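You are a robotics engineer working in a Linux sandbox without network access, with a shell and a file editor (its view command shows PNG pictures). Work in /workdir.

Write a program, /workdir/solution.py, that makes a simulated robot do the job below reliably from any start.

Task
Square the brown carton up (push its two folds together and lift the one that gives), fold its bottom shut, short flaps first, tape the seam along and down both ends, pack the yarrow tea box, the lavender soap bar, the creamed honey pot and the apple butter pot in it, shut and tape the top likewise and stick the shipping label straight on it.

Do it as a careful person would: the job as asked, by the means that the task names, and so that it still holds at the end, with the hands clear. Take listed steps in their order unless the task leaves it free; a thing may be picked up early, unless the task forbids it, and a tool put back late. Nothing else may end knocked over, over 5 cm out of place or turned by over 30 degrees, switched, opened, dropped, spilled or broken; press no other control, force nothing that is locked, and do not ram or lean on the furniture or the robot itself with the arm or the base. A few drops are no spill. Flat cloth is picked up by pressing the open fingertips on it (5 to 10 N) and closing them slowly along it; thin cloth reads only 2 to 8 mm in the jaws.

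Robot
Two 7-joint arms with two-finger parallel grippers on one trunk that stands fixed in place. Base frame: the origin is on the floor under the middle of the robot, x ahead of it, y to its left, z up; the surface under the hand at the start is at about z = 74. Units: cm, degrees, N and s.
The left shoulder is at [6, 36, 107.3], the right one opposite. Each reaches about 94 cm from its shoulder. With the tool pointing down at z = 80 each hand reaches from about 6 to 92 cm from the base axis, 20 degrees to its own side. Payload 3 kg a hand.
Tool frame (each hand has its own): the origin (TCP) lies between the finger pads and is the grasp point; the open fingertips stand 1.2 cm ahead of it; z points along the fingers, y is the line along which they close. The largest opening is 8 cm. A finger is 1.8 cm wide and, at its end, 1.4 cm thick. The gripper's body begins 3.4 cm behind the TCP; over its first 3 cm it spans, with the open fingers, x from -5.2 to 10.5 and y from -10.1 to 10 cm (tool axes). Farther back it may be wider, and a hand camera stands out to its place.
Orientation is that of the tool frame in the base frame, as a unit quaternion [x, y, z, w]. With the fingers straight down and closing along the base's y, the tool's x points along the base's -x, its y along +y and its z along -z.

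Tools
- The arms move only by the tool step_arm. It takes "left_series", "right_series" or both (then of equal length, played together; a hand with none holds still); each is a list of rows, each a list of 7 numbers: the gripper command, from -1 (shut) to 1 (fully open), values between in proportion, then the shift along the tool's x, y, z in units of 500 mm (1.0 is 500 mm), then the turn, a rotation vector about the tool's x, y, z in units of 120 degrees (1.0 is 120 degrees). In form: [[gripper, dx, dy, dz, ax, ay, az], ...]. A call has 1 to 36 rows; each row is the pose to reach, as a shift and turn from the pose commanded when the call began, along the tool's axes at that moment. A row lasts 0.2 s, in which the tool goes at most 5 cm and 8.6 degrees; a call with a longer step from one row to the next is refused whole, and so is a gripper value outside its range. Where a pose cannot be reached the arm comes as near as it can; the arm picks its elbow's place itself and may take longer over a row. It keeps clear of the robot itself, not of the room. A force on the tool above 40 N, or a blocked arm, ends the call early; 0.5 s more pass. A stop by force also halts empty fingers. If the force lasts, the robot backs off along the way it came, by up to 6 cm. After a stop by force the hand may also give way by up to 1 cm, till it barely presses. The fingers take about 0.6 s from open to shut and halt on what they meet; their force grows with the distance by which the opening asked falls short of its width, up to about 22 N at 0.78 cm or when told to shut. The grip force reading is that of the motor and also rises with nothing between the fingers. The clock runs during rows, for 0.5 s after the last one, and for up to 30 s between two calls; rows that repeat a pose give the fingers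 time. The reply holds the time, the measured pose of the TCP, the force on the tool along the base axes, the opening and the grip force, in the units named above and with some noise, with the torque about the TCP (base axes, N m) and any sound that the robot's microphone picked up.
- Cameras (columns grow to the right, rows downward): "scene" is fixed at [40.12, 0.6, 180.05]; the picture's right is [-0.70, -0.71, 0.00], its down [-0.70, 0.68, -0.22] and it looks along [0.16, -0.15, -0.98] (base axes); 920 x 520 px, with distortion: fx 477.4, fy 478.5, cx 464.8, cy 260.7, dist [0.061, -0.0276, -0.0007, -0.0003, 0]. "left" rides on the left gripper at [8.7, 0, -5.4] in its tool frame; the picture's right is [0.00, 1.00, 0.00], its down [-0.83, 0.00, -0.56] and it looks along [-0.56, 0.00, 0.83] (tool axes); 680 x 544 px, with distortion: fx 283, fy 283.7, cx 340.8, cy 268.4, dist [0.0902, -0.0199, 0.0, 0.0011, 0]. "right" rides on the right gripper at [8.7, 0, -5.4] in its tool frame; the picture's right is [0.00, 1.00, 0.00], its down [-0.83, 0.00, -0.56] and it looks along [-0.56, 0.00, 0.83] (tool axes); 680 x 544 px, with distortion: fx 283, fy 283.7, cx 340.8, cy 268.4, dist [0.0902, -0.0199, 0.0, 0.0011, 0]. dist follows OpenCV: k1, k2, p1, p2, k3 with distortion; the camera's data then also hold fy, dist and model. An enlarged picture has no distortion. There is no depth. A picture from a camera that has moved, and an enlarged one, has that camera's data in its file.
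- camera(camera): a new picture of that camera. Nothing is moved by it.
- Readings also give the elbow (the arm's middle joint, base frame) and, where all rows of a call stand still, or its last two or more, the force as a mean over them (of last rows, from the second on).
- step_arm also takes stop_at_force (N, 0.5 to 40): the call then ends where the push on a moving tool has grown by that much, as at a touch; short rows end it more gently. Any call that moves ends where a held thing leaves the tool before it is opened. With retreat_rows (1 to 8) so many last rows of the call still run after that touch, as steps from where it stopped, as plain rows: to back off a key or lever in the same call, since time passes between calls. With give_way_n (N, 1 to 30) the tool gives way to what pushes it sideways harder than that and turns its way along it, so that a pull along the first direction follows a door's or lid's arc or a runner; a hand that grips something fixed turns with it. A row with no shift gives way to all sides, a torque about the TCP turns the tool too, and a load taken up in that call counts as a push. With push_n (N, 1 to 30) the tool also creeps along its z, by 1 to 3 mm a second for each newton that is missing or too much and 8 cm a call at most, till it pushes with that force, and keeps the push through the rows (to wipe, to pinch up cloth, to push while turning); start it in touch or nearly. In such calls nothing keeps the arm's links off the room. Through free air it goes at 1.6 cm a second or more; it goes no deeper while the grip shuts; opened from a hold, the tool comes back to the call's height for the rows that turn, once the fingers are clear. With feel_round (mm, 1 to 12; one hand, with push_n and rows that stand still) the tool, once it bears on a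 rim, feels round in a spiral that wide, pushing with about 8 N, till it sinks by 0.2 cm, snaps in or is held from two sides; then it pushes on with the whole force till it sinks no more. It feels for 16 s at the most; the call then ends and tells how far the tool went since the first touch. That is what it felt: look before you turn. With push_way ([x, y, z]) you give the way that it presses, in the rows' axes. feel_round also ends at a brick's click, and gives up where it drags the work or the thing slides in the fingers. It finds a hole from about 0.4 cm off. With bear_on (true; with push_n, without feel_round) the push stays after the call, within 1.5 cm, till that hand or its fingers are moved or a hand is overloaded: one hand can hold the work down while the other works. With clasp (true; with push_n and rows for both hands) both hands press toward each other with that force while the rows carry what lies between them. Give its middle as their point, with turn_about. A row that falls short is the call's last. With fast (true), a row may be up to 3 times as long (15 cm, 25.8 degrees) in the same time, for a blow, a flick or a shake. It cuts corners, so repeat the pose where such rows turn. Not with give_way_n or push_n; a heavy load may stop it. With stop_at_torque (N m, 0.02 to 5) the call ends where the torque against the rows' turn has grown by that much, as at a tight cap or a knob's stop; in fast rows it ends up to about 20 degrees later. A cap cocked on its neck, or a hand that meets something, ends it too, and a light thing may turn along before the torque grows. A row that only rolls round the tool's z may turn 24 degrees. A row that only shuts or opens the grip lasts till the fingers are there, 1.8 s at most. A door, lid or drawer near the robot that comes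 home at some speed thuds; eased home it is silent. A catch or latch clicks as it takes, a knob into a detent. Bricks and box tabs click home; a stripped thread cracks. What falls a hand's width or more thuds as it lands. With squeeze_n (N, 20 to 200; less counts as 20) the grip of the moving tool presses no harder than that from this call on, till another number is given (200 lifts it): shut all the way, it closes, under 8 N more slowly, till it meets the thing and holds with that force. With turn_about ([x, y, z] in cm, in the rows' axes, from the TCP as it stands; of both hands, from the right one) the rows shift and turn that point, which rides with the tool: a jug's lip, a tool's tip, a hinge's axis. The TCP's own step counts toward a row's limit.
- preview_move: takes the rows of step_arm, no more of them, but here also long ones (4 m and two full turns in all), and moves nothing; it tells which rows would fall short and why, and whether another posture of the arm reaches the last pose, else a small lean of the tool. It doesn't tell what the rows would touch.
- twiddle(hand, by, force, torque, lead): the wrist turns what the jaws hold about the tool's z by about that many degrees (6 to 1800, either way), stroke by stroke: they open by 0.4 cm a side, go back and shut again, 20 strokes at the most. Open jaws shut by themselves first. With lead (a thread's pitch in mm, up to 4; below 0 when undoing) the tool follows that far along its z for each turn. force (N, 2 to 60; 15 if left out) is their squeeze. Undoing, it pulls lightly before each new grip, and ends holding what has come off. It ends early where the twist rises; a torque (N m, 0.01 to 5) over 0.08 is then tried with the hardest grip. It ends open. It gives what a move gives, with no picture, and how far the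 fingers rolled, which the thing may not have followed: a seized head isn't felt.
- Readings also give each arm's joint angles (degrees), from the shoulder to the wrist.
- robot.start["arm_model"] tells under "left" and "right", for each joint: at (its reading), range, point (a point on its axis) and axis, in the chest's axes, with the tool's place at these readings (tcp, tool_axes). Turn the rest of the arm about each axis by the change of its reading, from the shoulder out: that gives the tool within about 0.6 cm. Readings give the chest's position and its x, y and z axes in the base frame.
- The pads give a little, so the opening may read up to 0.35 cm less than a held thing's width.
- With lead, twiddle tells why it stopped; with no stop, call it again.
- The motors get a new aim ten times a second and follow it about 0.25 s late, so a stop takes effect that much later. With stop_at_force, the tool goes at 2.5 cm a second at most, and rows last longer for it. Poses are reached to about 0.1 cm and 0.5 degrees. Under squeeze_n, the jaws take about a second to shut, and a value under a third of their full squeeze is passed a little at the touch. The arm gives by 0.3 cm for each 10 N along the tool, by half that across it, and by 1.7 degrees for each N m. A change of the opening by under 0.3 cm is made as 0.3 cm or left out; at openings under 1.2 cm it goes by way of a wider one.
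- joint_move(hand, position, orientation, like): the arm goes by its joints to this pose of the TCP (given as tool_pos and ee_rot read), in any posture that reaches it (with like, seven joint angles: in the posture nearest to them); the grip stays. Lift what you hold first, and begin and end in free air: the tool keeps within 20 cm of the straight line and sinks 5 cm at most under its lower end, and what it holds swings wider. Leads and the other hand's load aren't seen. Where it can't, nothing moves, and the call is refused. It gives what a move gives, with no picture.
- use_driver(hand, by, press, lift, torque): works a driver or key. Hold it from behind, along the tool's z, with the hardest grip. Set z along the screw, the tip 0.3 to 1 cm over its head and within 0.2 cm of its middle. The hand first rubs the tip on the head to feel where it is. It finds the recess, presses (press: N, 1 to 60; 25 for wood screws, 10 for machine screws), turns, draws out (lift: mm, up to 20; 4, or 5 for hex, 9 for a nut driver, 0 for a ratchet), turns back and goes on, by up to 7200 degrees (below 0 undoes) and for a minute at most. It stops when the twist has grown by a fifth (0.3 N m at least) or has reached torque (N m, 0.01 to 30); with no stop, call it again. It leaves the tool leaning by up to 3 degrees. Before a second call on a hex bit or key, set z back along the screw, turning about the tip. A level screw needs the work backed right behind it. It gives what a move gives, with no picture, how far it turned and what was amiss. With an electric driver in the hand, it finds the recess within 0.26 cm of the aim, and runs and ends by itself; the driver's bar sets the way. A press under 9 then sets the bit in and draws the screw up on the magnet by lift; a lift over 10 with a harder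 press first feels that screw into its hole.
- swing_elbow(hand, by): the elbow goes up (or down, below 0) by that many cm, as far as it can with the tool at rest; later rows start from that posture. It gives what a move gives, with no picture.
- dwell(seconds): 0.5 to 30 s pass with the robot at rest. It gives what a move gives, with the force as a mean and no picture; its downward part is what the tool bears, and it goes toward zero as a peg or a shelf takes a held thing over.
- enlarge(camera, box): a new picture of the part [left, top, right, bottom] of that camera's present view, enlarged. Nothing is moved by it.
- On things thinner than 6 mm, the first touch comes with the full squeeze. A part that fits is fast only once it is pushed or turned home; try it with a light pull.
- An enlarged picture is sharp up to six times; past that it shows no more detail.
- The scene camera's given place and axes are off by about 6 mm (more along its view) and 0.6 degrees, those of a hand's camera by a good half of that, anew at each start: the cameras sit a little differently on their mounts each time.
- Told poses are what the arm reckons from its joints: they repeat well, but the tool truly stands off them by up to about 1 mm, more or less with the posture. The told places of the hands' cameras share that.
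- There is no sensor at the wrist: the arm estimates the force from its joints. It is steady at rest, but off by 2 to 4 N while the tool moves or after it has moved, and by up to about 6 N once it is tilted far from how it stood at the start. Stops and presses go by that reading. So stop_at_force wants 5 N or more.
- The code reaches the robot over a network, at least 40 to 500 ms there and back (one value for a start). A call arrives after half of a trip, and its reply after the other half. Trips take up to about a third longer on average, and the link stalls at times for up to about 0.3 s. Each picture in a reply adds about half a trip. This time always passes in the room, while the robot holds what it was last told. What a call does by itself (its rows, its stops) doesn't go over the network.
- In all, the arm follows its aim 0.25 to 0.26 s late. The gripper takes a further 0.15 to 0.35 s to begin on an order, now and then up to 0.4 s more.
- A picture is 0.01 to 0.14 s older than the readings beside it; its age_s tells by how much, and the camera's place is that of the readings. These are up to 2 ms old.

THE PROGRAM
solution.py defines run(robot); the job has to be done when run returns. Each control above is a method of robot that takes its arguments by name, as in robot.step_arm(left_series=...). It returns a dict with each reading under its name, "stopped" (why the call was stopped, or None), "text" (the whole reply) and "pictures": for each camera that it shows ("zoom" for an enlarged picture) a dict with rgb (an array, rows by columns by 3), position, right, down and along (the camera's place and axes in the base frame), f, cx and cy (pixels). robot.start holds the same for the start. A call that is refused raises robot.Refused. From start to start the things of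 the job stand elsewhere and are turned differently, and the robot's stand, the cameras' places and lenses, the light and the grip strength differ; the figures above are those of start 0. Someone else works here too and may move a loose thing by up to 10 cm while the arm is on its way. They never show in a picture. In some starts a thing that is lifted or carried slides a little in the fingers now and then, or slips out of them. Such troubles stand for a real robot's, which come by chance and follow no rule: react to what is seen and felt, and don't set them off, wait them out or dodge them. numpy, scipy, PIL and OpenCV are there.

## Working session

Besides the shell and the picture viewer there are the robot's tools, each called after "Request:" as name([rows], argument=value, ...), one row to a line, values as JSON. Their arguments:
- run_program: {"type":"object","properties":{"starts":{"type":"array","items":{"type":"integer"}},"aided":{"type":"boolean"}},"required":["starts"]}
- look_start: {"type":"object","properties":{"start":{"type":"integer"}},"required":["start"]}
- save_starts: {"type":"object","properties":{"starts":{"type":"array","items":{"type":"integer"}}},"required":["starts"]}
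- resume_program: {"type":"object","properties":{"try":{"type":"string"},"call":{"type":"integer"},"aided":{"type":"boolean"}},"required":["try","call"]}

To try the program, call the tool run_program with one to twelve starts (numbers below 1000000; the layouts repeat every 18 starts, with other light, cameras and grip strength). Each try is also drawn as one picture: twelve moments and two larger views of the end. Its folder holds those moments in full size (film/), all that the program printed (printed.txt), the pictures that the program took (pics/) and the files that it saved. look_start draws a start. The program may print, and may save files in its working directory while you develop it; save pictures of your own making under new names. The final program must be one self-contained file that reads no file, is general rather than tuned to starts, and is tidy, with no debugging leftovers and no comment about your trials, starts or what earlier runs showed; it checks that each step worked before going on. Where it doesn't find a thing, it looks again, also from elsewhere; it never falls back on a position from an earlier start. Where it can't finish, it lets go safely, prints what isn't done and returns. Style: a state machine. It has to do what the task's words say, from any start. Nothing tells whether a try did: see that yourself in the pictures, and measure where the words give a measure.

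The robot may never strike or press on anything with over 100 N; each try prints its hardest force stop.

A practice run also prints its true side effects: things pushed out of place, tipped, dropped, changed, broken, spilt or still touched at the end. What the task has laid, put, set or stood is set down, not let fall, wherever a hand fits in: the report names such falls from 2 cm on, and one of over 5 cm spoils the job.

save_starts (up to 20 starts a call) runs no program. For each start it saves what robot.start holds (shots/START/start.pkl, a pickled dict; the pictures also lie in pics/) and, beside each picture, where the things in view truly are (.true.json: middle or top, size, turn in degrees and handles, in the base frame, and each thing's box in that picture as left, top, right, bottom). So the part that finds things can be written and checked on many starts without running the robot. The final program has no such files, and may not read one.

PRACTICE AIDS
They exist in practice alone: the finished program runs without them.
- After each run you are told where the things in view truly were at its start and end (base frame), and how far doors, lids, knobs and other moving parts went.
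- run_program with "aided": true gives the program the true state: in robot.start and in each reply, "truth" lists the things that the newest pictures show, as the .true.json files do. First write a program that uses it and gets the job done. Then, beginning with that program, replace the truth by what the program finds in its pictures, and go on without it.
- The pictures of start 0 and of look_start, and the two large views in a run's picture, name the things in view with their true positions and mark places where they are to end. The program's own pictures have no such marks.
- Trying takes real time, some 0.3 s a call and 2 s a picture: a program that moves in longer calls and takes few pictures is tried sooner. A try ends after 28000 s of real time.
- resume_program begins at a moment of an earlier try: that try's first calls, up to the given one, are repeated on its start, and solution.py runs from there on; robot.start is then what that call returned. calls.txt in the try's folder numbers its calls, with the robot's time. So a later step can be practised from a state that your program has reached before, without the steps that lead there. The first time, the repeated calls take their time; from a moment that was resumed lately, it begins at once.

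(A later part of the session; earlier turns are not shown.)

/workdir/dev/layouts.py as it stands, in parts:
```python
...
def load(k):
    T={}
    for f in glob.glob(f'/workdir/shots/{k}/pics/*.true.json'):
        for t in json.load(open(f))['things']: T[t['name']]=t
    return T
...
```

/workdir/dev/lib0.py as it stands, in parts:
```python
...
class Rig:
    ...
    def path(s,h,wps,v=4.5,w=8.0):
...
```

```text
truly, at the start (base frame, cm): brown carton middle [61.9, -14.5, 74.2], turned -79.0 degrees; yarrow tea box middle [61.1, 4.5, 75.8], turned -18.0 degrees; brown carton inside top [57.5, -15.4, 82.8], turned -79.0 degrees; lavender soap bar middle [54.3, 19.5, 75.3], turned -151.0 degrees; creamed honey pot middle [50.4, 9.7, 76.0], turned 20.0 degrees; apple butter pot middle [72.5, 7.0, 76.0], turned -38.0 degrees; shipping label middle [82.2, 20.4, 81.5], turned -97.0 degrees; brown carton back bottom flap middle [56.0, -33.0, 75.2], turned to 0.0 degrees (shut 90.0, open 0.0); brown carton front bottom flap middle [52.7, -16.3, 74.2], turned to 0.0 degrees (shut 90.0, open 0.0); brown carton left bottom flap middle [52.4, -12.8, 74.9], turned to 0.0 degrees (shut 90.0, open 0.0); brown carton back wall middle [65.2, -31.2, 75.2], turned to 178.0 degrees (shut 90.0, open 0.0); brown carton left wall middle [61.2, -11.0, 74.9], turned to 2.0 degrees (shut 90.0, open 0.0); brown carton back top flap middle [74.4, -29.3, 75.2], turned to 0.0 degrees (shut 90.0, open 0.0); brown carton front top flap middle [71.1, -12.7, 74.2], turned to 0.0 degrees (shut 90.0, open 0.0); brown carton left top flap middle [70.0, -9.3, 74.9], turned to 0.0 degrees (shut 90.0, open 0.0); label feeder middle [84.8, 20.1, 77.7], turned -97.0 degrees
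truly, at the end (base frame, cm): brown carton middle [61.9, -14.5, 74.2], turned -79.0 degrees; yarrow tea box middle [61.1, 4.5, 75.8], turned -18.0 degrees; brown carton inside top [57.5, -15.4, 82.8], turned -79.0 degrees; lavender soap bar middle [54.3, 19.5, 75.3], turned -151.0 degrees; creamed honey pot middle [50.4, 9.7, 76.0], turned 20.0 degrees; apple butter pot middle [72.5, 7.0, 76.0], turned -38.0 degrees; shipping label middle [82.2, 20.4, 81.5], turned -97.0 degrees; brown carton back wall middle [65.2, -31.2, 75.2], turned to 178.0 degrees (shut 90.0, open 0.0); brown carton back bottom flap middle [56.0, -33.0, 75.2], turned to 0.0 degrees (shut 90.0, open 0.0); brown carton back top flap middle [74.4, -29.3, 75.2], turned to 0.0 degrees (shut 90.0, open 0.0); brown carton left top flap middle [70.0, -9.3, 74.9], turned to 0.0 degrees (shut 90.0, open 0.0); brown carton left wall middle [61.2, -11.0, 74.9], turned to 2.0 degrees (shut 90.0, open 0.0); brown carton front top flap middle [71.1, -12.7, 74.2], turned to 0.0 degrees (shut 90.0, open 0.0); brown carton left bottom flap middle [52.4, -12.8, 74.9], turned to 0.0 degrees (shut 90.0, open 0.0); brown carton front bottom flap middle [52.7, -16.3, 74.2], turned to 0.0 degrees (shut 90.0, open 0.0); label feeder middle [84.8, 20.1, 77.7], turned -97.0 degrees
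truly, parts that move: brown carton back bottom flap turns from 90 (shut) to 0 (open) degrees: 0 at the start, 0 to 0 on the way, 0 at the end; brown carton front bottom flap turns from 90 (shut) to 0 (open) degrees: 0 at the start, 0 to 0 on the way, 0 at the end; brown carton left bottom flap turns from 90 (shut) to 0 (open) degrees: 0 at the start, 0 to 0 on the way, 0 at the end; brown carton back wall turns from 90 (shut) to 0 (open) degrees: 178 at the start, 178 to 178 on the way, 178 at the end; brown carton left wall turns from 90 (shut) to 0 (open) degrees: 2 at the start, 2 to 2 on the way, 2 at the end; brown carton back top flap turns from 90 (shut) to 0 (open) degrees: 0 at the start, 0 to 0 on the way, 0 at the end; brown carton front top flap turns from 90 (shut) to 0 (open) degrees: 0 at the start, 0 to 0 on the way, 0 at the end; brown carton left top flap turns from 90 (shut) to 0 (open) degrees: 0 at the start, 0 to 0 on the way, 0 at the end

start 26: the program ran to its end; ended at 11 s after 8 calls; force stops 0; side effects: none; picture: runs/050_start26/film.png
truly, at the start (base frame, cm): brown carton middle [56.8, -24.2, 74.2], turned -90.0 degrees; yarrow tea box middle [56.6, -6.0, 75.8], turned 133.0 degrees; brown carton inside top [52.4, -24.2, 82.8], turned -90.0 degrees; lavender soap bar middle [57.3, 4.5, 75.3], turned 158.0 degrees; creamed honey pot middle [40.0, 3.2, 76.0], turned 143.0 degrees; apple butter pot middle [58.0, 20.8, 76.0], turned -142.0 degrees; shipping label middle [73.0, 8.0, 81.5], turned -90.0 degrees; brown carton back wall middle [56.8, -41.2, 75.2], turned to 178.0 degrees (shut 90.0, open 0.0); brown carton back top flap middle [66.2, -41.2, 75.2], turned to 0.0 degrees (shut 90.0, open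 0.0); brown carton left wall middle [56.8, -20.7, 74.9], turned to 2.0 degrees (shut 90.0, open 0.0); brown carton front top flap middle [66.2, -24.2, 74.2], turned to 0.0 degrees (shut 90.0, open 0.0); brown carton left top flap middle [65.8, -20.7, 74.9], turned to 0.0 degrees (shut 90.0, open 0.0); label feeder middle [75.6, 8.0, 77.7], turned -90.0 degrees; brown carton back bottom flap middle [47.5, -41.2, 75.2], turned to 0.0 degrees (shut 90.0, open 0.0); brown carton front bottom flap middle [47.4, -24.2, 74.2], turned to 0.0 degrees (shut 90.0, open 0.0); brown carton left bottom flap middle [47.8, -20.7, 74.9], turned to 0.0 degrees (shut 90.0, open 0.0)
truly, at the end (base frame, cm): brown carton middle [56.8, -24.2, 74.2], turned -90.0 degrees; yarrow tea box middle [56.6, -6.0, 75.8], turned 133.0 degrees; brown carton inside top [52.4, -24.2, 82.8], turned -90.0 degrees; lavender soap bar middle [57.3, 4.5, 75.3], turned 158.0 degrees; creamed honey pot middle [40.0, 3.2, 76.0], turned 143.0 degrees; apple butter pot middle [58.0, 20.8, 76.0], turned -142.0 degrees; shipping label middle [73.0, 8.0, 81.5], turned -90.0 degrees; label feeder middle [75.6, 8.0, 77.7], turned -90.0 degrees; brown carton back top flap middle [66.2, -41.2, 75.2], turned to 0.0 degrees (shut 90.0, open 0.0); brown carton front top flap middle [66.2, -24.2, 74.2], turned to 0.0 degrees (shut 90.0, open 0.0); brown carton back wall middle [56.8, -41.2, 75.2], turned to 178.0 degrees (shut 90.0, open 0.0); brown carton left top flap middle [65.8, -20.7, 74.9], turned to 0.0 degrees (shut 90.0, open 0.0); brown carton left wall middle [56.8, -20.7, 74.9], turned to 2.0 degrees (shut 90.0, open 0.0); carton leaflet middle [90.9, -30.0, 87.3], turned -90.0 degrees; brown carton back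 bottom flap middle [47.5, -41.2, 75.2], turned to 0.0 degrees (shut 90.0, open 0.0); brown carton front bottom flap middle [47.4, -24.2, 74.2], turned to 0.0 degrees (shut 90.0, open 0.0)
truly, parts that move: brown carton back wall turns from 90 (shut) to 0 (open) degrees: 178 at the start, 178 to 178 on the way, 178 at the end; brown carton back top flap turns from 90 (shut) to 0 (open) degrees: 0 at the start, 0 to 0 on the way, 0 at the end; brown carton left wall turns from 90 (shut) to 0 (open) degrees: 2 at the start, 2 to 2 on the way, 2 at the end; brown carton front top flap turns from 90 (shut) to 0 (open) degrees: 0 at the start, 0 to 0 on the way, 0 at the end; brown carton left top flap turns from 90 (shut) to 0 (open) degrees: 0 at the start, 0 to 0 on the way, 0 at the end; brown carton back bottom flap turns from 90 (shut) to 0 (open) degrees: 0 at the start, 0 to 0 on the way, 0 at the end; brown carton front bottom flap turns from 90 (shut) to 0 (open) degrees: 0 at the start, 0 to 0 on the way, 0 at the end; brown carton left bottom flap turns from 90 (shut) to 0 (open) degrees: 0 at the start, 0 to 0 on the way, 0 at the end

start 27: the program ran to its end; ended at 8 s after 8 calls; force stops 0; side effects: none; picture: runs/050_start27/film.png
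truly, at the start (base frame, cm): brown carton middle [64.8, -23.2, 74.2], turned -110.0 degrees; yarrow tea box middle [56.3, 25.2, 75.8], turned 164.0 degrees; brown carton inside top [60.7, -21.6, 82.8], turned -110.0 degrees; lavender soap bar middle [50.9, 3.1, 75.3], turned 53.0 degrees; creamed honey pot middle [61.9, 9.6, 76.0], turned -7.0 degrees; apple butter pot middle [67.7, 19.1, 76.0], turned -129.0 degrees; shipping label middle [78.2, 6.3, 81.5], turned -92.0 degrees; brown carton front bottom flap middle [56.0, -19.9, 74.2], turned to 0.0 degrees (shut 90.0, open 0.0); brown carton left bottom flap middle [57.6, -16.8, 74.9], turned to 0.0 degrees (shut 90.0, open 0.0); brown carton back bottom flap middle [50.1, -35.8, 75.2], turned to 0.0 degrees (shut 90.0, open 0.0); brown carton left wall middle [66.1, -19.9, 74.9], turned to 2.0 degrees (shut 90.0, open 0.0); brown carton back wall middle [58.9, -39.1, 75.2], turned to 178.0 degrees (shut 90.0, open 0.0); brown carton left top flap middle [74.5, -23.1, 74.9], turned to 0.0 degrees (shut 90.0, open 0.0); brown carton front top flap middle [73.6, -26.5, 74.2], turned to 0.0 degrees (shut 90.0, open 0.0); label feeder middle [80.8, 6.2, 77.7], turned -92.0 degrees; brown carton back top flap middle [67.7, -42.4, 75.2], turned to 0.0 degrees (shut 90.0, open 0.0)
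truly, at the end (base frame, cm): brown carton middle [64.8, -23.2, 74.2], turned -110.0 degrees; yarrow tea box middle [56.3, 25.2, 75.8], turned 164.0 degrees; brown carton inside top [60.7, -21.6, 82.8], turned -110.0 degrees; lavender soap bar middle [50.9, 3.1, 75.3], turned 53.0 degrees; creamed honey pot middle [61.9, 9.6, 76.0], turned -7.0 degrees; apple butter pot middle [67.7, 19.1, 76.0], turned -129.0 degrees; shipping label middle [78.2, 6.3, 81.5], turned -92.0 degrees; brown carton back wall middle [58.9, -39.1, 75.2], turned to 178.0 degrees (shut 90.0, open 0.0); brown carton back top flap middle [67.7, -42.4, 75.2], turned to 0.0 degrees (shut 90.0, open 0.0); label feeder middle [80.8, 6.2, 77.7], turned -92.0 degrees; brown carton left wall middle [66.1, -19.9, 74.9], turned to 2.0 degrees (shut 90.0, open 0.0); brown carton front top flap middle [73.6, -26.5, 74.2], turned to 0.0 degrees (shut 90.0, open 0.0); brown carton back bottom flap middle [50.1, -35.8, 75.2], turned to 0.0 degrees (shut 90.0, open 0.0); brown carton left top flap middle [74.5, -23.1, 74.9], turned to 0.0 degrees (shut 90.0, open 0.0); brown carton front bottom flap middle [56.0, -19.9, 74.2], turned to 0.0 degrees (shut 90.0, open 0.0); brown carton left bottom flap middle [57.6, -16.8, 74.9], turned to 0.0 degrees (shut 90.0, open 0.0)
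truly, parts that move: brown carton front bottom flap turns from 90 (shut) to 0 (open) degrees: 0 at the start, 0 to 0 on the way, 0 at the end; brown carton left bottom flap turns from 90 (shut) to 0 (open) degrees: 0 at the start, 0 to 0 on the way, 0 at the end; brown carton back bottom flap turns from 90 (shut) to 0 (open) degrees: 0 at the start, 0 to 0 on the way, 0 at the end; brown carton left wall turns from 90 (shut) to 0 (open) degrees: 2 at the start, 2 to 2 on the way, 2 at the end; brown carton back wall turns from 90 (shut) to 0 (open) degrees: 178 at the start, 178 to 178 on the way, 178 at the end; brown carton left top flap turns from 90 (shut) to 0 (open) degrees: 0 at the start, 0 to 0 on the way, 0 at the end; brown carton front top flap turns from 90 (shut) to 0 (open) degrees: 0 at the start, 0 to 0 on the way, 0 at the end; brown carton back top flap turns from 90 (shut) to 0 (open) degrees: 0 at the start, 0 to 0 on the way, 0 at the end

start 28: the program ran to its end; ended at 8 s after 8 calls; force stops 0; side effects: none; picture: runs/050_start28/film.png
truly, at the start (base frame, cm): brown carton middle [51.9, -9.4, 74.2], turned -76.0 degrees; yarrow tea box middle [66.8, 28.4, 75.8], turned 173.0 degrees; brown carton inside top [47.5, -10.5, 82.8], turned -76.0 degrees; lavender soap bar middle [58.1, 17.6, 75.3], turned -165.0 degrees; creamed honey pot middle [44.5, 11.7, 76.0], turned -168.0 degrees; apple butter pot middle [46.5, 28.1, 76.0], turned 136.0 degrees; shipping label middle [77.3, 21.2, 81.5], turned -92.0 degrees; brown carton back top flap middle [65.2, -23.5, 75.2], turned to 0.0 degrees (shut 90.0, open 0.0); brown carton back wall middle [56.1, -25.8, 75.2], turned to 178.0 degrees (shut 90.0, open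 0.0); brown carton front top flap middle [60.9, -7.0, 74.2], turned to 0.0 degrees (shut 90.0, open 0.0); brown carton back bottom flap middle [47.0, -28.1, 75.2], turned to 0.0 degrees (shut 90.0, open 0.0); brown carton left top flap middle [59.7, -3.7, 74.9], turned to 0.0 degrees (shut 90.0, open 0.0); brown carton left wall middle [51.0, -6.0, 74.9], turned to 2.0 degrees (shut 90.0, open 0.0); carton leaflet middle [89.2, -14.9, 87.3], turned -81.0 degrees; label feeder middle [79.9, 21.1, 77.7], turned -92.0 degrees; brown carton front bottom flap middle [42.8, -11.7, 74.2], turned to 0.0 degrees (shut 90.0, open 0.0)
truly, at the end (base frame, cm): brown carton middle [51.9, -9.4, 74.2], turned -76.0 degrees; yarrow tea box middle [66.8, 28.4, 75.8], turned 173.0 degrees; brown carton inside top [47.5, -10.5, 82.8], turned -76.0 degrees; lavender soap bar middle [58.1, 17.6, 75.3], turned -165.0 degrees; creamed honey pot middle [44.5, 11.7, 76.0], turned -168.0 degrees; apple butter pot middle [46.5, 28.1, 76.0], turned 136.0 degrees; shipping label middle [77.3, 21.2, 81.5], turned -92.0 degrees; brown carton back top flap middle [65.2, -23.5, 75.2], turned to 0.0 degrees (shut 90.0, open 0.0); brown carton left top flap middle [59.7, -3.7, 74.9], turned to 0.0 degrees (shut 90.0, open 0.0); brown carton right top flap middle [65.7, -27.0, 74.5], turned to -0.0 degrees (shut 90.0, open 0.0); brown carton back wall middle [56.1, -25.8, 75.2], turned to 178.0 degrees (shut 90.0, open 0.0); brown carton front top flap middle [60.9, -7.0, 74.2], turned to 0.0 degrees (shut 90.0, open 0.0); brown carton left wall middle [51.0, -6.0, 74.9], turned to 2.0 degrees (shut 90.0, open 0.0); brown carton right bottom flap middle [48.3, -31.5, 74.5], turned to -0.0 degrees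 (shut 90.0, open 0.0); brown carton back bottom flap middle [47.0, -28.1, 75.2], turned to 0.0 degrees (shut 90.0, open 0.0); red tape gun middle [60.4, -54.6, 76.9], turned 10.0 degrees
truly, parts that move: brown carton back top flap turns from 90 (shut) to 0 (open) degrees: 0 at the start, 0 to 0 on the way, 0 at the end; brown carton back wall turns from 90 (shut) to 0 (open) degrees: 178 at the start, 178 to 178 on the way, 178 at the end; brown carton front top flap turns from 90 (shut) to 0 (open) degrees: 0 at the start, 0 to 0 on the way, 0 at the end; brown carton back bottom flap turns from 90 (shut) to 0 (open) degrees: 0 at the start, 0 to 0 on the way, 0 at the end; brown carton left top flap turns from 90 (shut) to 0 (open) degrees: 0 at the start, 0 to 0 on the way, 0 at the end; brown carton left wall turns from 90 (shut) to 0 (open) degrees: 2 at the start, 2 to 2 on the way, 2 at the end; brown carton front bottom flap turns from 90 (shut) to 0 (open) degrees: 0 at the start, 0 to 0 on the way, 0 at the end; brown carton right top flap turns from 90 (shut) to 0 (open) degrees: -0 at the start, -0 to -0 on the way, -0 at the end

start 29: the program ran to its end; ended at 10 s after 8 calls; force stops 0; side effects: none; picture: runs/050_start29/film.png
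truly, at the start (base frame, cm): brown carton middle [58.7, -9.7, 74.2], turned -85.0 degrees; yarrow tea box middle [61.8, 33.3, 75.8], turned 178.0 degrees; brown carton inside top [54.3, -10.1, 82.8], turned -85.0 degrees; lavender soap bar middle [71.1, 12.4, 75.3], turned 124.0 degrees; creamed honey pot middle [52.0, 14.6, 76.0], turned 72.0 degrees; apple butter pot middle [50.4, 30.9, 76.0], turned 98.0 degrees; shipping label middle [85.3, 16.8, 81.5], turned -74.0 degrees; brown carton back wall middle [60.1, -26.7, 75.2], turned to 178.0 degrees (shut 90.0, open 0.0); brown carton left wall middle [58.4, -6.2, 74.9], turned to 2.0 degrees (shut 90.0, open 0.0); brown carton front top flap middle [68.1, -9.0, 74.2], turned to 0.0 degrees (shut 90.0, open 0.0); brown carton back top flap middle [69.4, -25.9, 75.2], turned to 0.0 degrees (shut 90.0, open 0.0); brown carton left top flap middle [67.4, -5.5, 74.9], turned to 0.0 degrees (shut 90.0, open 0.0); brown carton front bottom flap middle [49.4, -10.5, 74.2], turned to 0.0 degrees (shut 90.0, open 0.0); brown carton left bottom flap middle [49.5, -7.0, 74.9], turned to 0.0 degrees (shut 90.0, open 0.0); brown carton back bottom flap middle [50.7, -27.4, 75.2], turned to 0.0 degrees (shut 90.0, open 0.0); brown carton right wall middle [60.4, -30.2, 74.5], turned to 2.0 degrees (shut 90.0, open 0.0)
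truly, at the end (base frame, cm): brown carton middle [58.7, -9.7, 74.2], turned -85.0 degrees; yarrow tea box middle [61.8, 33.3, 75.8], turned 178.0 degrees; brown carton inside top [54.3, -10.1, 82.8], turned -85.0 degrees; lavender soap bar middle [71.1, 12.4, 75.3], turned 124.0 degrees; creamed honey pot middle [52.0, 14.6, 76.0], turned 72.0 degrees; apple butter pot middle [50.4, 30.9, 76.0], turned 98.0 degrees; shipping label middle [85.3, 16.8, 81.5], turned -74.0 degrees; brown carton back wall middle [60.1, -26.7, 75.2], turned to 178.0 degrees (shut 90.0, open 0.0); brown carton right wall middle [60.4, -30.2, 74.5], turned to 2.0 degrees (shut 90.0, open 0.0); brown carton back top flap middle [69.4, -25.9, 75.2], turned to 0.0 degrees (shut 90.0, open 0.0); brown carton right top flap middle [69.3, -29.4, 74.5], turned to -0.0 degrees (shut 90.0, open 0.0); brown carton left top flap middle [67.4, -5.5, 74.9], turned to 0.0 degrees (shut 90.0, open 0.0); brown carton left wall middle [58.4, -6.2, 74.9], turned to 2.0 degrees (shut 90.0, open 0.0); brown carton back bottom flap middle [50.7, -27.4, 75.2], turned to 0.0 degrees (shut 90.0, open 0.0); brown carton front top flap middle [68.1, -9.0, 74.2], turned to 0.0 degrees (shut 90.0, open 0.0); brown carton right bottom flap middle [51.4, -30.9, 74.5], turned to -0.0 degrees (shut 90.0, open 0.0)
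truly, parts that move: brown carton back wall turns from 90 (shut) to 0 (open) degrees: 178 at the start, 178 to 178 on the way, 178 at the end; brown carton left wall turns from 90 (shut) to 0 (open) degrees: 2 at the start, 2 to 2 on the way, 2 at the end; brown carton front top flap turns from 90 (shut) to 0 (open) degrees: 0 at the start, 0 to 0 on the way, 0 at the end; brown carton back top flap turns from 90 (shut) to 0 (open) degrees: 0 at the start, 0 to 0 on the way, 0 at the end; brown carton left top flap turns from 90 (shut) to 0 (open) degrees: 0 at the start, 0 to 0 on the way, 0 at the end; brown carton front bottom flap turns from 90 (shut) to 0 (open) degrees: 0 at the start, 0 to 0 on the way, 0 at the end; brown carton left bottom flap turns from 90 (shut) to 0 (open) degrees: 0 at the start, 0 to 0 on the way, 0 at the end; brown carton back bottom flap turns from 90 (shut) to 0 (open) degrees: 0 at the start, 0 to 0 on the way, 0 at the end

start 30: the program ran to its end; ended at 7 s after 8 calls; force stops 0; side effects: none; picture: runs/050_start30/film.png
truly, at the start (base frame, cm): brown carton middle [56.0, -21.5, 74.2], turned -90.0 degrees; yarrow tea box middle [61.5, -0.4, 75.8], turned 110.0 degrees; brown carton inside top [51.5, -21.5, 82.8], turned -90.0 degrees; lavender soap bar middle [62.2, 11.8, 75.3], turned 166.0 degrees; creamed honey pot middle [52.1, 19.8, 76.0], turned 59.0 degrees; apple butter pot middle [44.7, 0.2, 76.0], turned -135.0 degrees; shipping label middle [73.0, 8.0, 81.5], turned -90.0 degrees; brown carton front bottom flap middle [46.6, -21.5, 74.2], turned to 0.0 degrees (shut 90.0, open 0.0); brown carton left bottom flap middle [47.0, -18.0, 74.9], turned to 0.0 degrees (shut 90.0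, open 0.0); brown carton back bottom flap middle [46.6, -38.5, 75.2], turned to 0.0 degrees (shut 90.0, open 0.0); brown carton left wall middle [56.0, -18.0, 74.9], turned to 2.0 degrees (shut 90.0, open 0.0); brown carton back wall middle [56.0, -38.5, 75.2], turned to 178.0 degrees (shut 90.0, open 0.0); label feeder middle [75.6, 8.0, 77.7], turned -90.0 degrees; brown carton left top flap middle [65.0, -18.0, 74.9], turned to 0.0 degrees (shut 90.0, open 0.0); brown carton front top flap middle [65.4, -21.5, 74.2], turned to 0.0 degrees (shut 90.0, open 0.0); brown carton back top flap middle [65.4, -38.5, 75.2], turned to 0.0 degrees (shut 90.0, open 0.0)
truly, at the end (base frame, cm): brown carton middle [56.0, -21.5, 74.2], turned -90.0 degrees; yarrow tea box middle [61.5, -0.4, 75.8], turned 110.0 degrees; brown carton inside top [51.5, -21.5, 82.8], turned -90.0 degrees; lavender soap bar middle [62.2, 11.8, 75.3], turned 166.0 degrees; creamed honey pot middle [52.1, 19.8, 76.0], turned 59.0 degrees; apple butter pot middle [44.7, 0.2, 76.0], turned -135.0 degrees; shipping label middle [73.0, 8.0, 81.5], turned -90.0 degrees; label feeder middle [75.6, 8.0, 77.7], turned -90.0 degrees; brown carton back top flap middle [65.4, -38.5, 75.2], turned to 0.0 degrees (shut 90.0, open 0.0); brown carton back wall middle [56.0, -38.5, 75.2], turned to 178.0 degrees (shut 90.0, open 0.0); brown carton front top flap middle [65.4, -21.5, 74.2], turned to 0.0 degrees (shut 90.0, open 0.0); brown carton left top flap middle [65.0, -18.0, 74.9], turned to 0.0 degrees (shut 90.0, open 0.0); carton leaflet middle [90.9, -30.0, 87.3], turned -90.0 degrees; brown carton left wall middle [56.0, -18.0, 74.9], turned to 2.0 degrees (shut 90.0, open 0.0); brown carton back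 bottom flap middle [46.6, -38.5, 75.2], turned to 0.0 degrees (shut 90.0, open 0.0); brown carton front bottom flap middle [46.6, -21.5, 74.2], turned to 0.0 degrees (shut 90.0, open 0.0)
truly, parts that move: brown carton front bottom flap turns from 90 (shut) to 0 (open) degrees: 0 at the start, 0 to 0 on the way, 0 at the end; brown carton left bottom flap turns from 90 (shut) to 0 (open) degrees: 0 at the start, 0 to 0 on the way, 0 at the end; brown carton back bottom flap turns from 90 (shut) to 0 (open) degrees: 0 at the start, 0 to 0 on the way, 0 at the end; brown carton left wall turns from 90 (shut) to 0 (open) degrees: 2 at the start, 2 to 2 on the way, 2 at the end; brown carton back wall turns from 90 (shut) to 0 (open) degrees: 178 at the start, 178 to 178 on the way, 178 at the end; brown carton left top flap turns from 90 (shut) to 0 (open) degrees: 0 at the start, 0 to 0 on the way, 0 at the end; brown carton front top flap turns from 90 (shut) to 0 (open) degrees: 0 at the start, 0 to 0 on the way, 0 at the end; brown carton back top flap turns from 90 (shut) to 0 (open) degrees: 0 at the start, 0 to 0 on the way, 0 at the end
```

Request:
run_program(starts=[31,32,33,34,35], aided=true)

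```text
start 31: the program ran to its end; ended at 7 s after 8 calls; force stops 0; side effects: none; picture: runs/051_start31/film.png
truly, at the start (base frame, cm): brown carton middle [59.0, -11.0, 74.2], turned -104.0 degrees; yarrow tea box middle [61.0, 12.0, 75.8], turned 104.0 degrees; brown carton inside top [54.6, -10.0, 82.8], turned -104.0 degrees; lavender soap bar middle [61.5, 25.7, 75.3], turned 85.0 degrees; creamed honey pot middle [46.9, 29.4, 76.0], turned 174.0 degrees; apple butter pot middle [47.5, 10.1, 76.0], turned 73.0 degrees; shipping label middle [73.0, 18.0, 81.5], turned -90.0 degrees; brown carton back wall middle [55.0, -27.5, 75.2], turned to 178.0 degrees (shut 90.0, open 0.0); brown carton back top flap middle [64.1, -29.7, 75.2], turned to 0.0 degrees (shut 90.0, open 0.0); brown carton back bottom flap middle [45.9, -25.4, 75.2], turned to 0.0 degrees (shut 90.0, open 0.0); brown carton front top flap middle [68.1, -13.2, 74.2], turned to 0.0 degrees (shut 90.0, open 0.0); brown carton left wall middle [59.8, -7.6, 74.9], turned to 2.0 degrees (shut 90.0, open 0.0); brown carton left top flap middle [68.5, -9.7, 74.9], turned to 0.0 degrees (shut 90.0, open 0.0); brown carton front bottom flap middle [49.8, -8.8, 74.2], turned to 0.0 degrees (shut 90.0, open 0.0); brown carton left bottom flap middle [51.0, -5.5, 74.9], turned to 0.0 degrees (shut 90.0, open 0.0); label feeder middle [75.6, 18.0, 77.7], turned -90.0 degrees
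truly, at the end (base frame, cm): brown carton middle [59.0, -11.0, 74.2], turned -104.0 degrees; yarrow tea box middle [61.0, 12.0, 75.8], turned 104.0 degrees; brown carton inside top [54.6, -10.0, 82.8], turned -104.0 degrees; lavender soap bar middle [61.5, 25.7, 75.3], turned 85.0 degrees; creamed honey pot middle [46.9, 29.4, 76.0], turned 174.0 degrees; apple butter pot middle [47.5, 10.1, 76.0], turned 73.0 degrees; shipping label middle [73.0, 18.0, 81.5], turned -90.0 degrees; brown carton back top flap middle [64.1, -29.7, 75.2], turned to 0.0 degrees (shut 90.0, open 0.0); brown carton back wall middle [55.0, -27.5, 75.2], turned to 178.0 degrees (shut 90.0, open 0.0); brown carton left wall middle [59.8, -7.6, 74.9], turned to 2.0 degrees (shut 90.0, open 0.0); brown carton left top flap middle [68.5, -9.7, 74.9], turned to 0.0 degrees (shut 90.0, open 0.0); label feeder middle [75.6, 18.0, 77.7], turned -90.0 degrees; brown carton left bottom flap middle [51.0, -5.5, 74.9], turned to 0.0 degrees (shut 90.0, open 0.0); brown carton front top flap middle [68.1, -13.2, 74.2], turned to 0.0 degrees (shut 90.0, open 0.0); brown carton back bottom flap middle [45.9, -25.4, 75.2], turned to 0.0 degrees (shut 90.0, open 0.0); carton leaflet middle [90.9, -20.0, 87.3], turned -90.0 degrees
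truly, parts that move: brown carton back wall turns from 90 (shut) to 0 (open) degrees: 178 at the start, 178 to 178 on the way, 178 at the end; brown carton back top flap turns from 90 (shut) to 0 (open) degrees: 0 at the start, 0 to 0 on the way, 0 at the end; brown carton back bottom flap turns from 90 (shut) to 0 (open) degrees: 0 at the start, 0 to 0 on the way, 0 at the end; brown carton front top flap turns from 90 (shut) to 0 (open) degrees: 0 at the start, 0 to 0 on the way, 0 at the end; brown carton left wall turns from 90 (shut) to 0 (open) degrees: 2 at the start, 2 to 2 on the way, 2 at the end; brown carton left top flap turns from 90 (shut) to 0 (open) degrees: 0 at the start, 0 to 0 on the way, 0 at the end; brown carton front bottom flap turns from 90 (shut) to 0 (open) degrees: 0 at the start, 0 to 0 on the way, 0 at the end; brown carton left bottom flap turns from 90 (shut) to 0 (open) degrees: 0 at the start, 0 to 0 on the way, 0 at the end

start 32: the program ran to its end; ended at 7 s after 8 calls; force stops 0; side effects: none; picture: runs/051_start32/film.png
truly, at the start (base frame, cm): brown carton middle [66.5, -24.7, 74.2], turned -113.0 degrees; yarrow tea box middle [66.2, -2.2, 75.8], turned 39.0 degrees; brown carton inside top [62.4, -23.0, 82.8], turned -113.0 degrees; lavender soap bar middle [78.9, -4.4, 75.3], turned 75.0 degrees; creamed honey pot middle [56.4, 10.9, 76.0], turned -156.0 degrees; apple butter pot middle [53.2, 0.8, 76.0], turned 40.0 degrees; shipping label middle [75.8, 11.6, 81.5], turned -83.0 degrees; brown carton back bottom flap middle [51.3, -36.7, 75.2], turned to 0.0 degrees (shut 90.0, open 0.0); brown carton back wall middle [59.9, -40.4, 75.2], turned to 178.0 degrees (shut 90.0, open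 0.0); brown carton front bottom flap middle [57.8, -21.1, 74.2], turned to 0.0 degrees (shut 90.0, open 0.0); brown carton left bottom flap middle [59.5, -18.0, 74.9], turned to 0.0 degrees (shut 90.0, open 0.0); brown carton left wall middle [67.8, -21.4, 74.9], turned to 2.0 degrees (shut 90.0, open 0.0); brown carton back top flap middle [68.6, -44.0, 75.2], turned to 0.0 degrees (shut 90.0, open 0.0); brown carton front top flap middle [75.1, -28.3, 74.2], turned to 0.0 degrees (shut 90.0, open 0.0); brown carton left top flap middle [76.1, -24.9, 74.9], turned to 0.0 degrees (shut 90.0, open 0.0); label feeder middle [78.4, 11.9, 77.7], turned -83.0 degrees
truly, at the end (base frame, cm): brown carton middle [66.5, -24.7, 74.2], turned -113.0 degrees; yarrow tea box middle [66.2, -2.2, 75.8], turned 39.0 degrees; brown carton inside top [62.4, -23.0, 82.8], turned -113.0 degrees; lavender soap bar middle [78.9, -4.4, 75.3], turned 75.0 degrees; creamed honey pot middle [56.4, 10.9, 76.0], turned -156.0 degrees; apple butter pot middle [53.2, 0.8, 76.0], turned 40.0 degrees; shipping label middle [75.8, 11.6, 81.5], turned -83.0 degrees; brown carton back wall middle [59.9, -40.4, 75.2], turned to 178.0 degrees (shut 90.0, open 0.0); label feeder middle [78.4, 11.9, 77.7], turned -83.0 degrees; brown carton left wall middle [67.8, -21.4, 74.9], turned to 2.0 degrees (shut 90.0, open 0.0); brown carton back top flap middle [68.6, -44.0, 75.2], turned to 0.0 degrees (shut 90.0, open 0.0); brown carton back bottom flap middle [51.3, -36.7, 75.2], turned to 0.0 degrees (shut 90.0, open 0.0); brown carton front top flap middle [75.1, -28.3, 74.2], turned to 0.0 degrees (shut 90.0, open 0.0); brown carton left top flap middle [76.1, -24.9, 74.9], turned to 0.0 degrees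 (shut 90.0, open 0.0); brown carton front bottom flap middle [57.8, -21.1, 74.2], turned to 0.0 degrees (shut 90.0, open 0.0); brown carton left bottom flap middle [59.5, -18.0, 74.9], turned to 0.0 degrees (shut 90.0, open 0.0)
truly, parts that move: brown carton back bottom flap turns from 90 (shut) to 0 (open) degrees: 0 at the start, 0 to 0 on the way, 0 at the end; brown carton back wall turns from 90 (shut) to 0 (open) degrees: 178 at the start, 178 to 178 on the way, 178 at the end; brown carton front bottom flap turns from 90 (shut) to 0 (open) degrees: 0 at the start, 0 to 0 on the way, 0 at the end; brown carton left bottom flap turns from 90 (shut) to 0 (open) degrees: 0 at the start, 0 to 0 on the way, 0 at the end; brown carton left wall turns from 90 (shut) to 0 (open) degrees: 2 at the start, 2 to 2 on the way, 2 at the end; brown carton back top flap turns from 90 (shut) to 0 (open) degrees: 0 at the start, 0 to 0 on the way, 0 at the end; brown carton front top flap turns from 90 (shut) to 0 (open) degrees: 0 at the start, 0 to 0 on the way, 0 at the end; brown carton left top flap turns from 90 (shut) to 0 (open) degrees: 0 at the start, 0 to 0 on the way, 0 at the end

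start 33: the program ran to its end; ended at 7 s after 8 calls; force stops 0; side effects: none; picture: runs/051_start33/film.png
truly, at the start (base frame, cm): brown carton middle [64.6, -17.6, 74.2], turned -88.0 degrees; yarrow tea box middle [78.6, -0.3, 75.8], turned 59.0 degrees; brown carton inside top [60.2, -17.7, 82.8], turned -88.0 degrees; lavender soap bar middle [89.5, -5.1, 75.3], turned 96.0 degrees; creamed honey pot middle [68.7, 6.1, 76.0], turned 107.0 degrees; apple butter pot middle [63.6, 22.1, 76.0], turned -81.0 degrees; shipping label middle [84.3, 13.4, 81.5], turned -76.0 degrees; brown carton back bottom flap middle [55.8, -34.8, 75.2], turned to 0.0 degrees (shut 90.0, open 0.0); brown carton front bottom flap middle [55.2, -17.9, 74.2], turned to 0.0 degrees (shut 90.0, open 0.0); brown carton back wall middle [65.2, -34.5, 75.2], turned to 178.0 degrees (shut 90.0, open 0.0); brown carton left bottom flap middle [55.5, -14.3, 74.9], turned to 0.0 degrees (shut 90.0, open 0.0); brown carton left wall middle [64.5, -14.0, 74.9], turned to 2.0 degrees (shut 90.0, open 0.0); brown carton back top flap middle [74.5, -34.2, 75.2], turned to 0.0 degrees (shut 90.0, open 0.0); brown carton front top flap middle [74.0, -17.3, 74.2], turned to 0.0 degrees (shut 90.0, open 0.0); brown carton left top flap middle [73.5, -13.8, 74.9], turned to 0.0 degrees (shut 90.0, open 0.0); label feeder middle [86.9, 14.0, 77.7], turned -76.0 degrees
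truly, at the end (base frame, cm): brown carton middle [64.6, -17.6, 74.2], turned -88.0 degrees; yarrow tea box middle [78.6, -0.3, 75.8], turned 59.0 degrees; brown carton inside top [60.2, -17.7, 82.8], turned -88.0 degrees; lavender soap bar middle [89.5, -5.1, 75.3], turned 96.0 degrees; creamed honey pot middle [68.7, 6.1, 76.0], turned 107.0 degrees; apple butter pot middle [63.6, 22.1, 76.0], turned -81.0 degrees; shipping label middle [84.3, 13.4, 81.5], turned -76.0 degrees; brown carton back wall middle [65.2, -34.5, 75.2], turned to 178.0 degrees (shut 90.0, open 0.0); brown carton back bottom flap middle [55.8, -34.8, 75.2], turned to 0.0 degrees (shut 90.0, open 0.0); brown carton back top flap middle [74.5, -34.2, 75.2], turned to 0.0 degrees (shut 90.0, open 0.0); brown carton left wall middle [64.5, -14.0, 74.9], turned to 2.0 degrees (shut 90.0, open 0.0); brown carton left bottom flap middle [55.5, -14.3, 74.9], turned to 0.0 degrees (shut 90.0, open 0.0); brown carton left top flap middle [73.5, -13.8, 74.9], turned to 0.0 degrees (shut 90.0, open 0.0); brown carton front bottom flap middle [55.2, -17.9, 74.2], turned to 0.0 degrees (shut 90.0, open 0.0); brown carton front top flap middle [74.0, -17.3, 74.2], turned to 0.0 degrees (shut 90.0, open 0.0); label feeder middle [86.9, 14.0, 77.7], turned -76.0 degrees
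truly, parts that move: brown carton back bottom flap turns from 90 (shut) to 0 (open) degrees: 0 at the start, 0 to 0 on the way, 0 at the end; brown carton front bottom flap turns from 90 (shut) to 0 (open) degrees: 0 at the start, 0 to 0 on the way, 0 at the end; brown carton back wall turns from 90 (shut) to 0 (open) degrees: 178 at the start, 178 to 178 on the way, 178 at the end; brown carton left bottom flap turns from 90 (shut) to 0 (open) degrees: 0 at the start, 0 to 0 on the way, 0 at the end; brown carton left wall turns from 90 (shut) to 0 (open) degrees: 2 at the start, 2 to 2 on the way, 2 at the end; brown carton back top flap turns from 90 (shut) to 0 (open) degrees: 0 at the start, 0 to 0 on the way, 0 at the end; brown carton front top flap turns from 90 (shut) to 0 (open) degrees: 0 at the start, 0 to 0 on the way, 0 at the end; brown carton left top flap turns from 90 (shut) to 0 (open) degrees: 0 at the start, 0 to 0 on the way, 0 at the end

start 34: the program ran to its end; ended at 8 s after 8 calls; force stops 0; side effects: none; picture: runs/051_start34/film.png
truly, at the start (base frame, cm): brown carton middle [55.4, -15.6, 74.2], turned -78.0 degrees; yarrow tea box middle [63.7, 15.7, 75.8], turned 102.0 degrees; brown carton inside top [51.0, -16.5, 82.8], turned -78.0 degrees; lavender soap bar middle [54.1, 30.3, 75.3], turned 110.0 degrees; creamed honey pot middle [52.0, 15.5, 76.0], turned 108.0 degrees; apple butter pot middle [47.5, 5.2, 76.0], turned -79.0 degrees; shipping label middle [83.3, 17.6, 81.5], turned -61.0 degrees; brown carton back wall middle [58.8, -32.2, 75.2], turned to 178.0 degrees (shut 90.0, open 0.0); brown carton back top flap middle [68.0, -30.3, 75.2], turned to 0.0 degrees (shut 90.0, open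 0.0); brown carton front top flap middle [64.6, -13.7, 74.2], turned to 0.0 degrees (shut 90.0, open 0.0); brown carton left wall middle [54.7, -12.2, 74.9], turned to 2.0 degrees (shut 90.0, open 0.0); brown carton back bottom flap middle [49.7, -34.2, 75.2], turned to 0.0 degrees (shut 90.0, open 0.0); brown carton left top flap middle [63.5, -10.3, 74.9], turned to 0.0 degrees (shut 90.0, open 0.0); brown carton front bottom flap middle [46.2, -17.5, 74.2], turned to 0.0 degrees (shut 90.0, open 0.0); brown carton left bottom flap middle [45.9, -14.0, 74.9], turned to 0.0 degrees (shut 90.0, open 0.0); carton leaflet middle [89.1, -16.3, 87.3], turned -96.0 degrees
truly, at the end (base frame, cm): brown carton middle [55.4, -15.6, 74.2], turned -78.0 degrees; yarrow tea box middle [63.7, 15.7, 75.8], turned 102.0 degrees; brown carton inside top [51.0, -16.5, 82.8], turned -78.0 degrees; lavender soap bar middle [54.1, 30.3, 75.3], turned 110.0 degrees; creamed honey pot middle [52.0, 15.5, 76.0], turned 108.0 degrees; apple butter pot middle [47.5, 5.2, 76.0], turned -79.0 degrees; shipping label middle [83.3, 17.6, 81.5], turned -61.0 degrees; brown carton back top flap middle [68.0, -30.3, 75.2], turned to 0.0 degrees (shut 90.0, open 0.0); brown carton back wall middle [58.8, -32.2, 75.2], turned to 178.0 degrees (shut 90.0, open 0.0); brown carton left top flap middle [63.5, -10.3, 74.9], turned to 0.0 degrees (shut 90.0, open 0.0); brown carton back bottom flap middle [49.7, -34.2, 75.2], turned to 0.0 degrees (shut 90.0, open 0.0); brown carton left wall middle [54.7, -12.2, 74.9], turned to 2.0 degrees (shut 90.0, open 0.0); brown carton front top flap middle [64.6, -13.7, 74.2], turned to 0.0 degrees (shut 90.0, open 0.0); carton leaflet middle [89.1, -16.3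, 87.3], turned -96.0 degrees; brown carton front bottom flap middle [46.2, -17.5, 74.2], turned to 0.0 degrees (shut 90.0, open 0.0); label feeder middle [85.6, 18.9, 77.7], turned -61.0 degrees
truly, parts that move: brown carton back wall turns from 90 (shut) to 0 (open) degrees: 178 at the start, 178 to 178 on the way, 178 at the end; brown carton back top flap turns from 90 (shut) to 0 (open) degrees: 0 at the start, 0 to 0 on the way, 0 at the end; brown carton front top flap turns from 90 (shut) to 0 (open) degrees: 0 at the start, 0 to 0 on the way, 0 at the end; brown carton left wall turns from 90 (shut) to 0 (open) degrees: 2 at the start, 2 to 2 on the way, 2 at the end; brown carton back bottom flap turns from 90 (shut) to 0 (open) degrees: 0 at the start, 0 to 0 on the way, 0 at the end; brown carton left top flap turns from 90 (shut) to 0 (open) degrees: 0 at the start, 0 to 0 on the way, 0 at the end; brown carton front bottom flap turns from 90 (shut) to 0 (open) degrees: 0 at the start, 0 to 0 on the way, 0 at the end; brown carton left bottom flap turns from 90 (shut) to 0 (open) degrees: 0 at the start, 0 to 0 on the way, 0 at the end

start 35: the program ran to its end; ended at 7 s after 8 calls; force stops 0; side effects: none; picture: runs/051_start35/film.png
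truly, at the start (base frame, cm): brown carton middle [55.4, -20.5, 74.2], turned -72.0 degrees; yarrow tea box middle [54.6, 3.3, 75.8], turned 146.0 degrees; brown carton inside top [51.2, -21.9, 82.8], turned -72.0 degrees; lavender soap bar middle [52.6, 15.3, 75.3], turned 149.0 degrees; creamed honey pot middle [37.8, 7.0, 76.0], turned -73.0 degrees; apple butter pot middle [52.6, 24.6, 76.0], turned -83.0 degrees; shipping label middle [73.6, 12.8, 81.5], turned -121.0 degrees; brown carton back bottom flap middle [51.7, -39.5, 75.2], turned to 0.0 degrees (shut 90.0, open 0.0); brown carton back wall middle [60.6, -36.7, 75.2], turned to 178.0 degrees (shut 90.0, open 0.0); brown carton back top flap middle [69.6, -33.8, 75.2], turned to 0.0 degrees (shut 90.0, open 0.0); label feeder middle [75.8, 11.4, 77.7], turned -121.0 degrees; brown carton front bottom flap middle [46.5, -23.4, 74.2], turned to 0.0 degrees (shut 90.0, open 0.0); brown carton left bottom flap middle [45.8, -19.9, 74.9], turned to 0.0 degrees (shut 90.0, open 0.0); brown carton left wall middle [54.4, -17.2, 74.9], turned to 2.0 degrees (shut 90.0, open 0.0); brown carton front top flap middle [64.4, -17.6, 74.2], turned to 0.0 degrees (shut 90.0, open 0.0); brown carton left top flap middle [62.9, -14.4, 74.9], turned to 0.0 degrees (shut 90.0, open 0.0)
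truly, at the end (base frame, cm): brown carton middle [55.4, -20.5, 74.2], turned -72.0 degrees; yarrow tea box middle [54.6, 3.3, 75.8], turned 146.0 degrees; brown carton inside top [51.2, -21.9, 82.8], turned -72.0 degrees; lavender soap bar middle [52.6, 15.3, 75.3], turned 149.0 degrees; creamed honey pot middle [37.8, 7.0, 76.0], turned -73.0 degrees; apple butter pot middle [52.6, 24.6, 76.0], turned -83.0 degrees; shipping label middle [73.6, 12.8, 81.5], turned -121.0 degrees; brown carton back wall middle [60.6, -36.7, 75.2], turned to 178.0 degrees (shut 90.0, open 0.0); brown carton back top flap middle [69.6, -33.8, 75.2], turned to 0.0 degrees (shut 90.0, open 0.0); label feeder middle [75.8, 11.4, 77.7], turned -121.0 degrees; brown carton back bottom flap middle [51.7, -39.5, 75.2], turned to 0.0 degrees (shut 90.0, open 0.0); carton leaflet middle [89.6, -23.4, 87.3], turned -97.0 degrees; brown carton front top flap middle [64.4, -17.6, 74.2], turned to 0.0 degrees (shut 90.0, open 0.0); brown carton left top flap middle [62.9, -14.4, 74.9], turned to 0.0 degrees (shut 90.0, open 0.0); brown carton left wall middle [54.4, -17.2, 74.9], turned to 2.0 degrees (shut 90.0, open 0.0); jar of damsons middle [92.0, 12.0, 82.2], turned -95.0 degrees
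truly, parts that move: brown carton back bottom flap turns from 90 (shut) to 0 (open) degrees: 0 at the start, 0 to 0 on the way, 0 at the end; brown carton back wall turns from 90 (shut) to 0 (open) degrees: 178 at the start, 178 to 178 on the way, 178 at the end; brown carton back top flap turns from 90 (shut) to 0 (open) degrees: 0 at the start, 0 to 0 on the way, 0 at the end; brown carton front bottom flap turns from 90 (shut) to 0 (open) degrees: 0 at the start, 0 to 0 on the way, 0 at the end; brown carton left bottom flap turns from 90 (shut) to 0 (open) degrees: 0 at the start, 0 to 0 on the way, 0 at the end; brown carton left wall turns from 90 (shut) to 0 (open) degrees: 2 at the start, 2 to 2 on the way, 2 at the end; brown carton front top flap turns from 90 (shut) to 0 (open) degrees: 0 at the start, 0 to 0 on the way, 0 at the end; brown carton left top flap turns from 90 (shut) to 0 (open) degrees: 0 at the start, 0 to 0 on the way, 0 at the end
```

```bash
cd /workdir && cat > dev/data.py <<'EOF'
import glob,pickle,numpy as np
def survey(k):
    f=[g for g in glob.glob('/workdir/runs/0[45]*_start%d/survey.pkl'%(k+18))][0]
    out,s=pickle.load(open(f,'rb')); T={}
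    for o in out:
        for t in o[2]: T[t['name']]=t
    return out,s,T
EOF
python - <<'EOF'
import sys; sys.path.insert(0,'/workdir/dev')
from data import *
for k in range(18):
    out,s,T=survey(k); g=T['red tape gun']['centre']; L=T.get('carton leaflet'); 
    near=None
    if L:
        a=np.radians(L['yaw']); e=np.array([np.cos(a),np.sin(a)]); f=np.array([-e[1],e[0]]); c=np.array(L['centre'][:2]); near=[np.round(c+21*i*e-9.65*f).astype(int).tolist() for i in(-1,1)]
    print(k,'gun',g[:2],'x0',round(g[0]-24,1),'feeder',T['label feeder']['centre'][:2],'leaf',near,'jars',[(np.round(t['centre'][:2]).astype(int).tolist()) for n,t in T.items() if 'jar' in n])
print(L,[t for n,t in T.items() if 'jar' in n][:1])
EOF
```

```text
0 gun [60.4, -69.6] x0 36.4 feeder [79.2, 6.4] leaf None jars []
1 gun [60.4, -59.6] x0 36.4 feeder [77.1, 20.0] leaf [[82, -5], [80, -47]] jars [[97, 17], [98, -58]]
2 gun [60.4, -69.6] x0 36.4 feeder [76.8, 11.5] leaf [[84, -11], [87, -53]] jars [[97, 7]]
3 gun [60.4, -64.6] x0 36.4 feeder [72.3, 6.2] leaf None jars [[97, 12], [98, -63]]
4 gun [60.4, -59.6] x0 36.4 feeder [74.6, 25.2] leaf [[78, -3], [67, -43]] jars [[97, 17], [98, -58]]
5 gun [75.4, -64.6] x0 51.4 feeder [91.6, 8.2] leaf None jars []
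6 gun [70.4, -69.6] x0 46.4 feeder [83.8, 7.7] leaf None jars []
7 gun [65.4, -59.6] x0 41.4 feeder [84.8, 20.1] leaf None jars []
8 gun [60.4, -69.6] x0 36.4 feeder [75.6, 8.0] leaf [[81, -9], [81, -51]] jars [[97, 7]]
9 gun [65.4, -64.6] x0 41.4 feeder [80.8, 6.2] leaf None jars []
10 gun [60.4, -54.6] x0 36.4 feeder [79.9, 21.1] leaf None jars [[97, 22], [98, -53]]
11 gun [65.4, -54.6] x0 41.4 feeder [87.8, 17.5] leaf None jars []
12 gun [60.4, -69.6] x0 36.4 feeder [75.6, 8.0] leaf [[81, -9], [81, -51]] jars [[97, 7]]
13 gun [60.4, -59.6] x0 36.4 feeder [75.6, 18.0] leaf [[81, 1], [81, -41]] jars [[97, 17], [98, -58]]
14 gun [65.4, -69.6] x0 41.4 feeder [78.4, 11.9] leaf None jars []
15 gun [75.4, -69.6] x0 51.4 feeder [86.9, 14.0] leaf None jars []
16 gun [65.4, -59.6] x0 41.4 feeder [85.6, 18.9] leaf [[82, 6], [77, -36]] jars []
17 gun [55.4, -64.6] x0 31.4 feeder [75.8, 11.4] leaf [[83, -1], [77, -43]] jars [[92, 12], [93, -63], [98, 25]]
{'name': 'carton leaflet', 'centre': [89.6, -23.4, 87.3], 'size': [42.0, 19.3, 26.5], 'yaw': -97.0, 'tilt': 0, 'foot_top_z': [74.0, 100.5]} [{'name': 'jar of damsons', 'centre': [92.0, 12.0, 82.2], 'size': [8.6, 8.6, 16.5], 'yaw': -95.0, 'tilt': 0, 'foot_top_z': [74.0, 90.5]}]
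```

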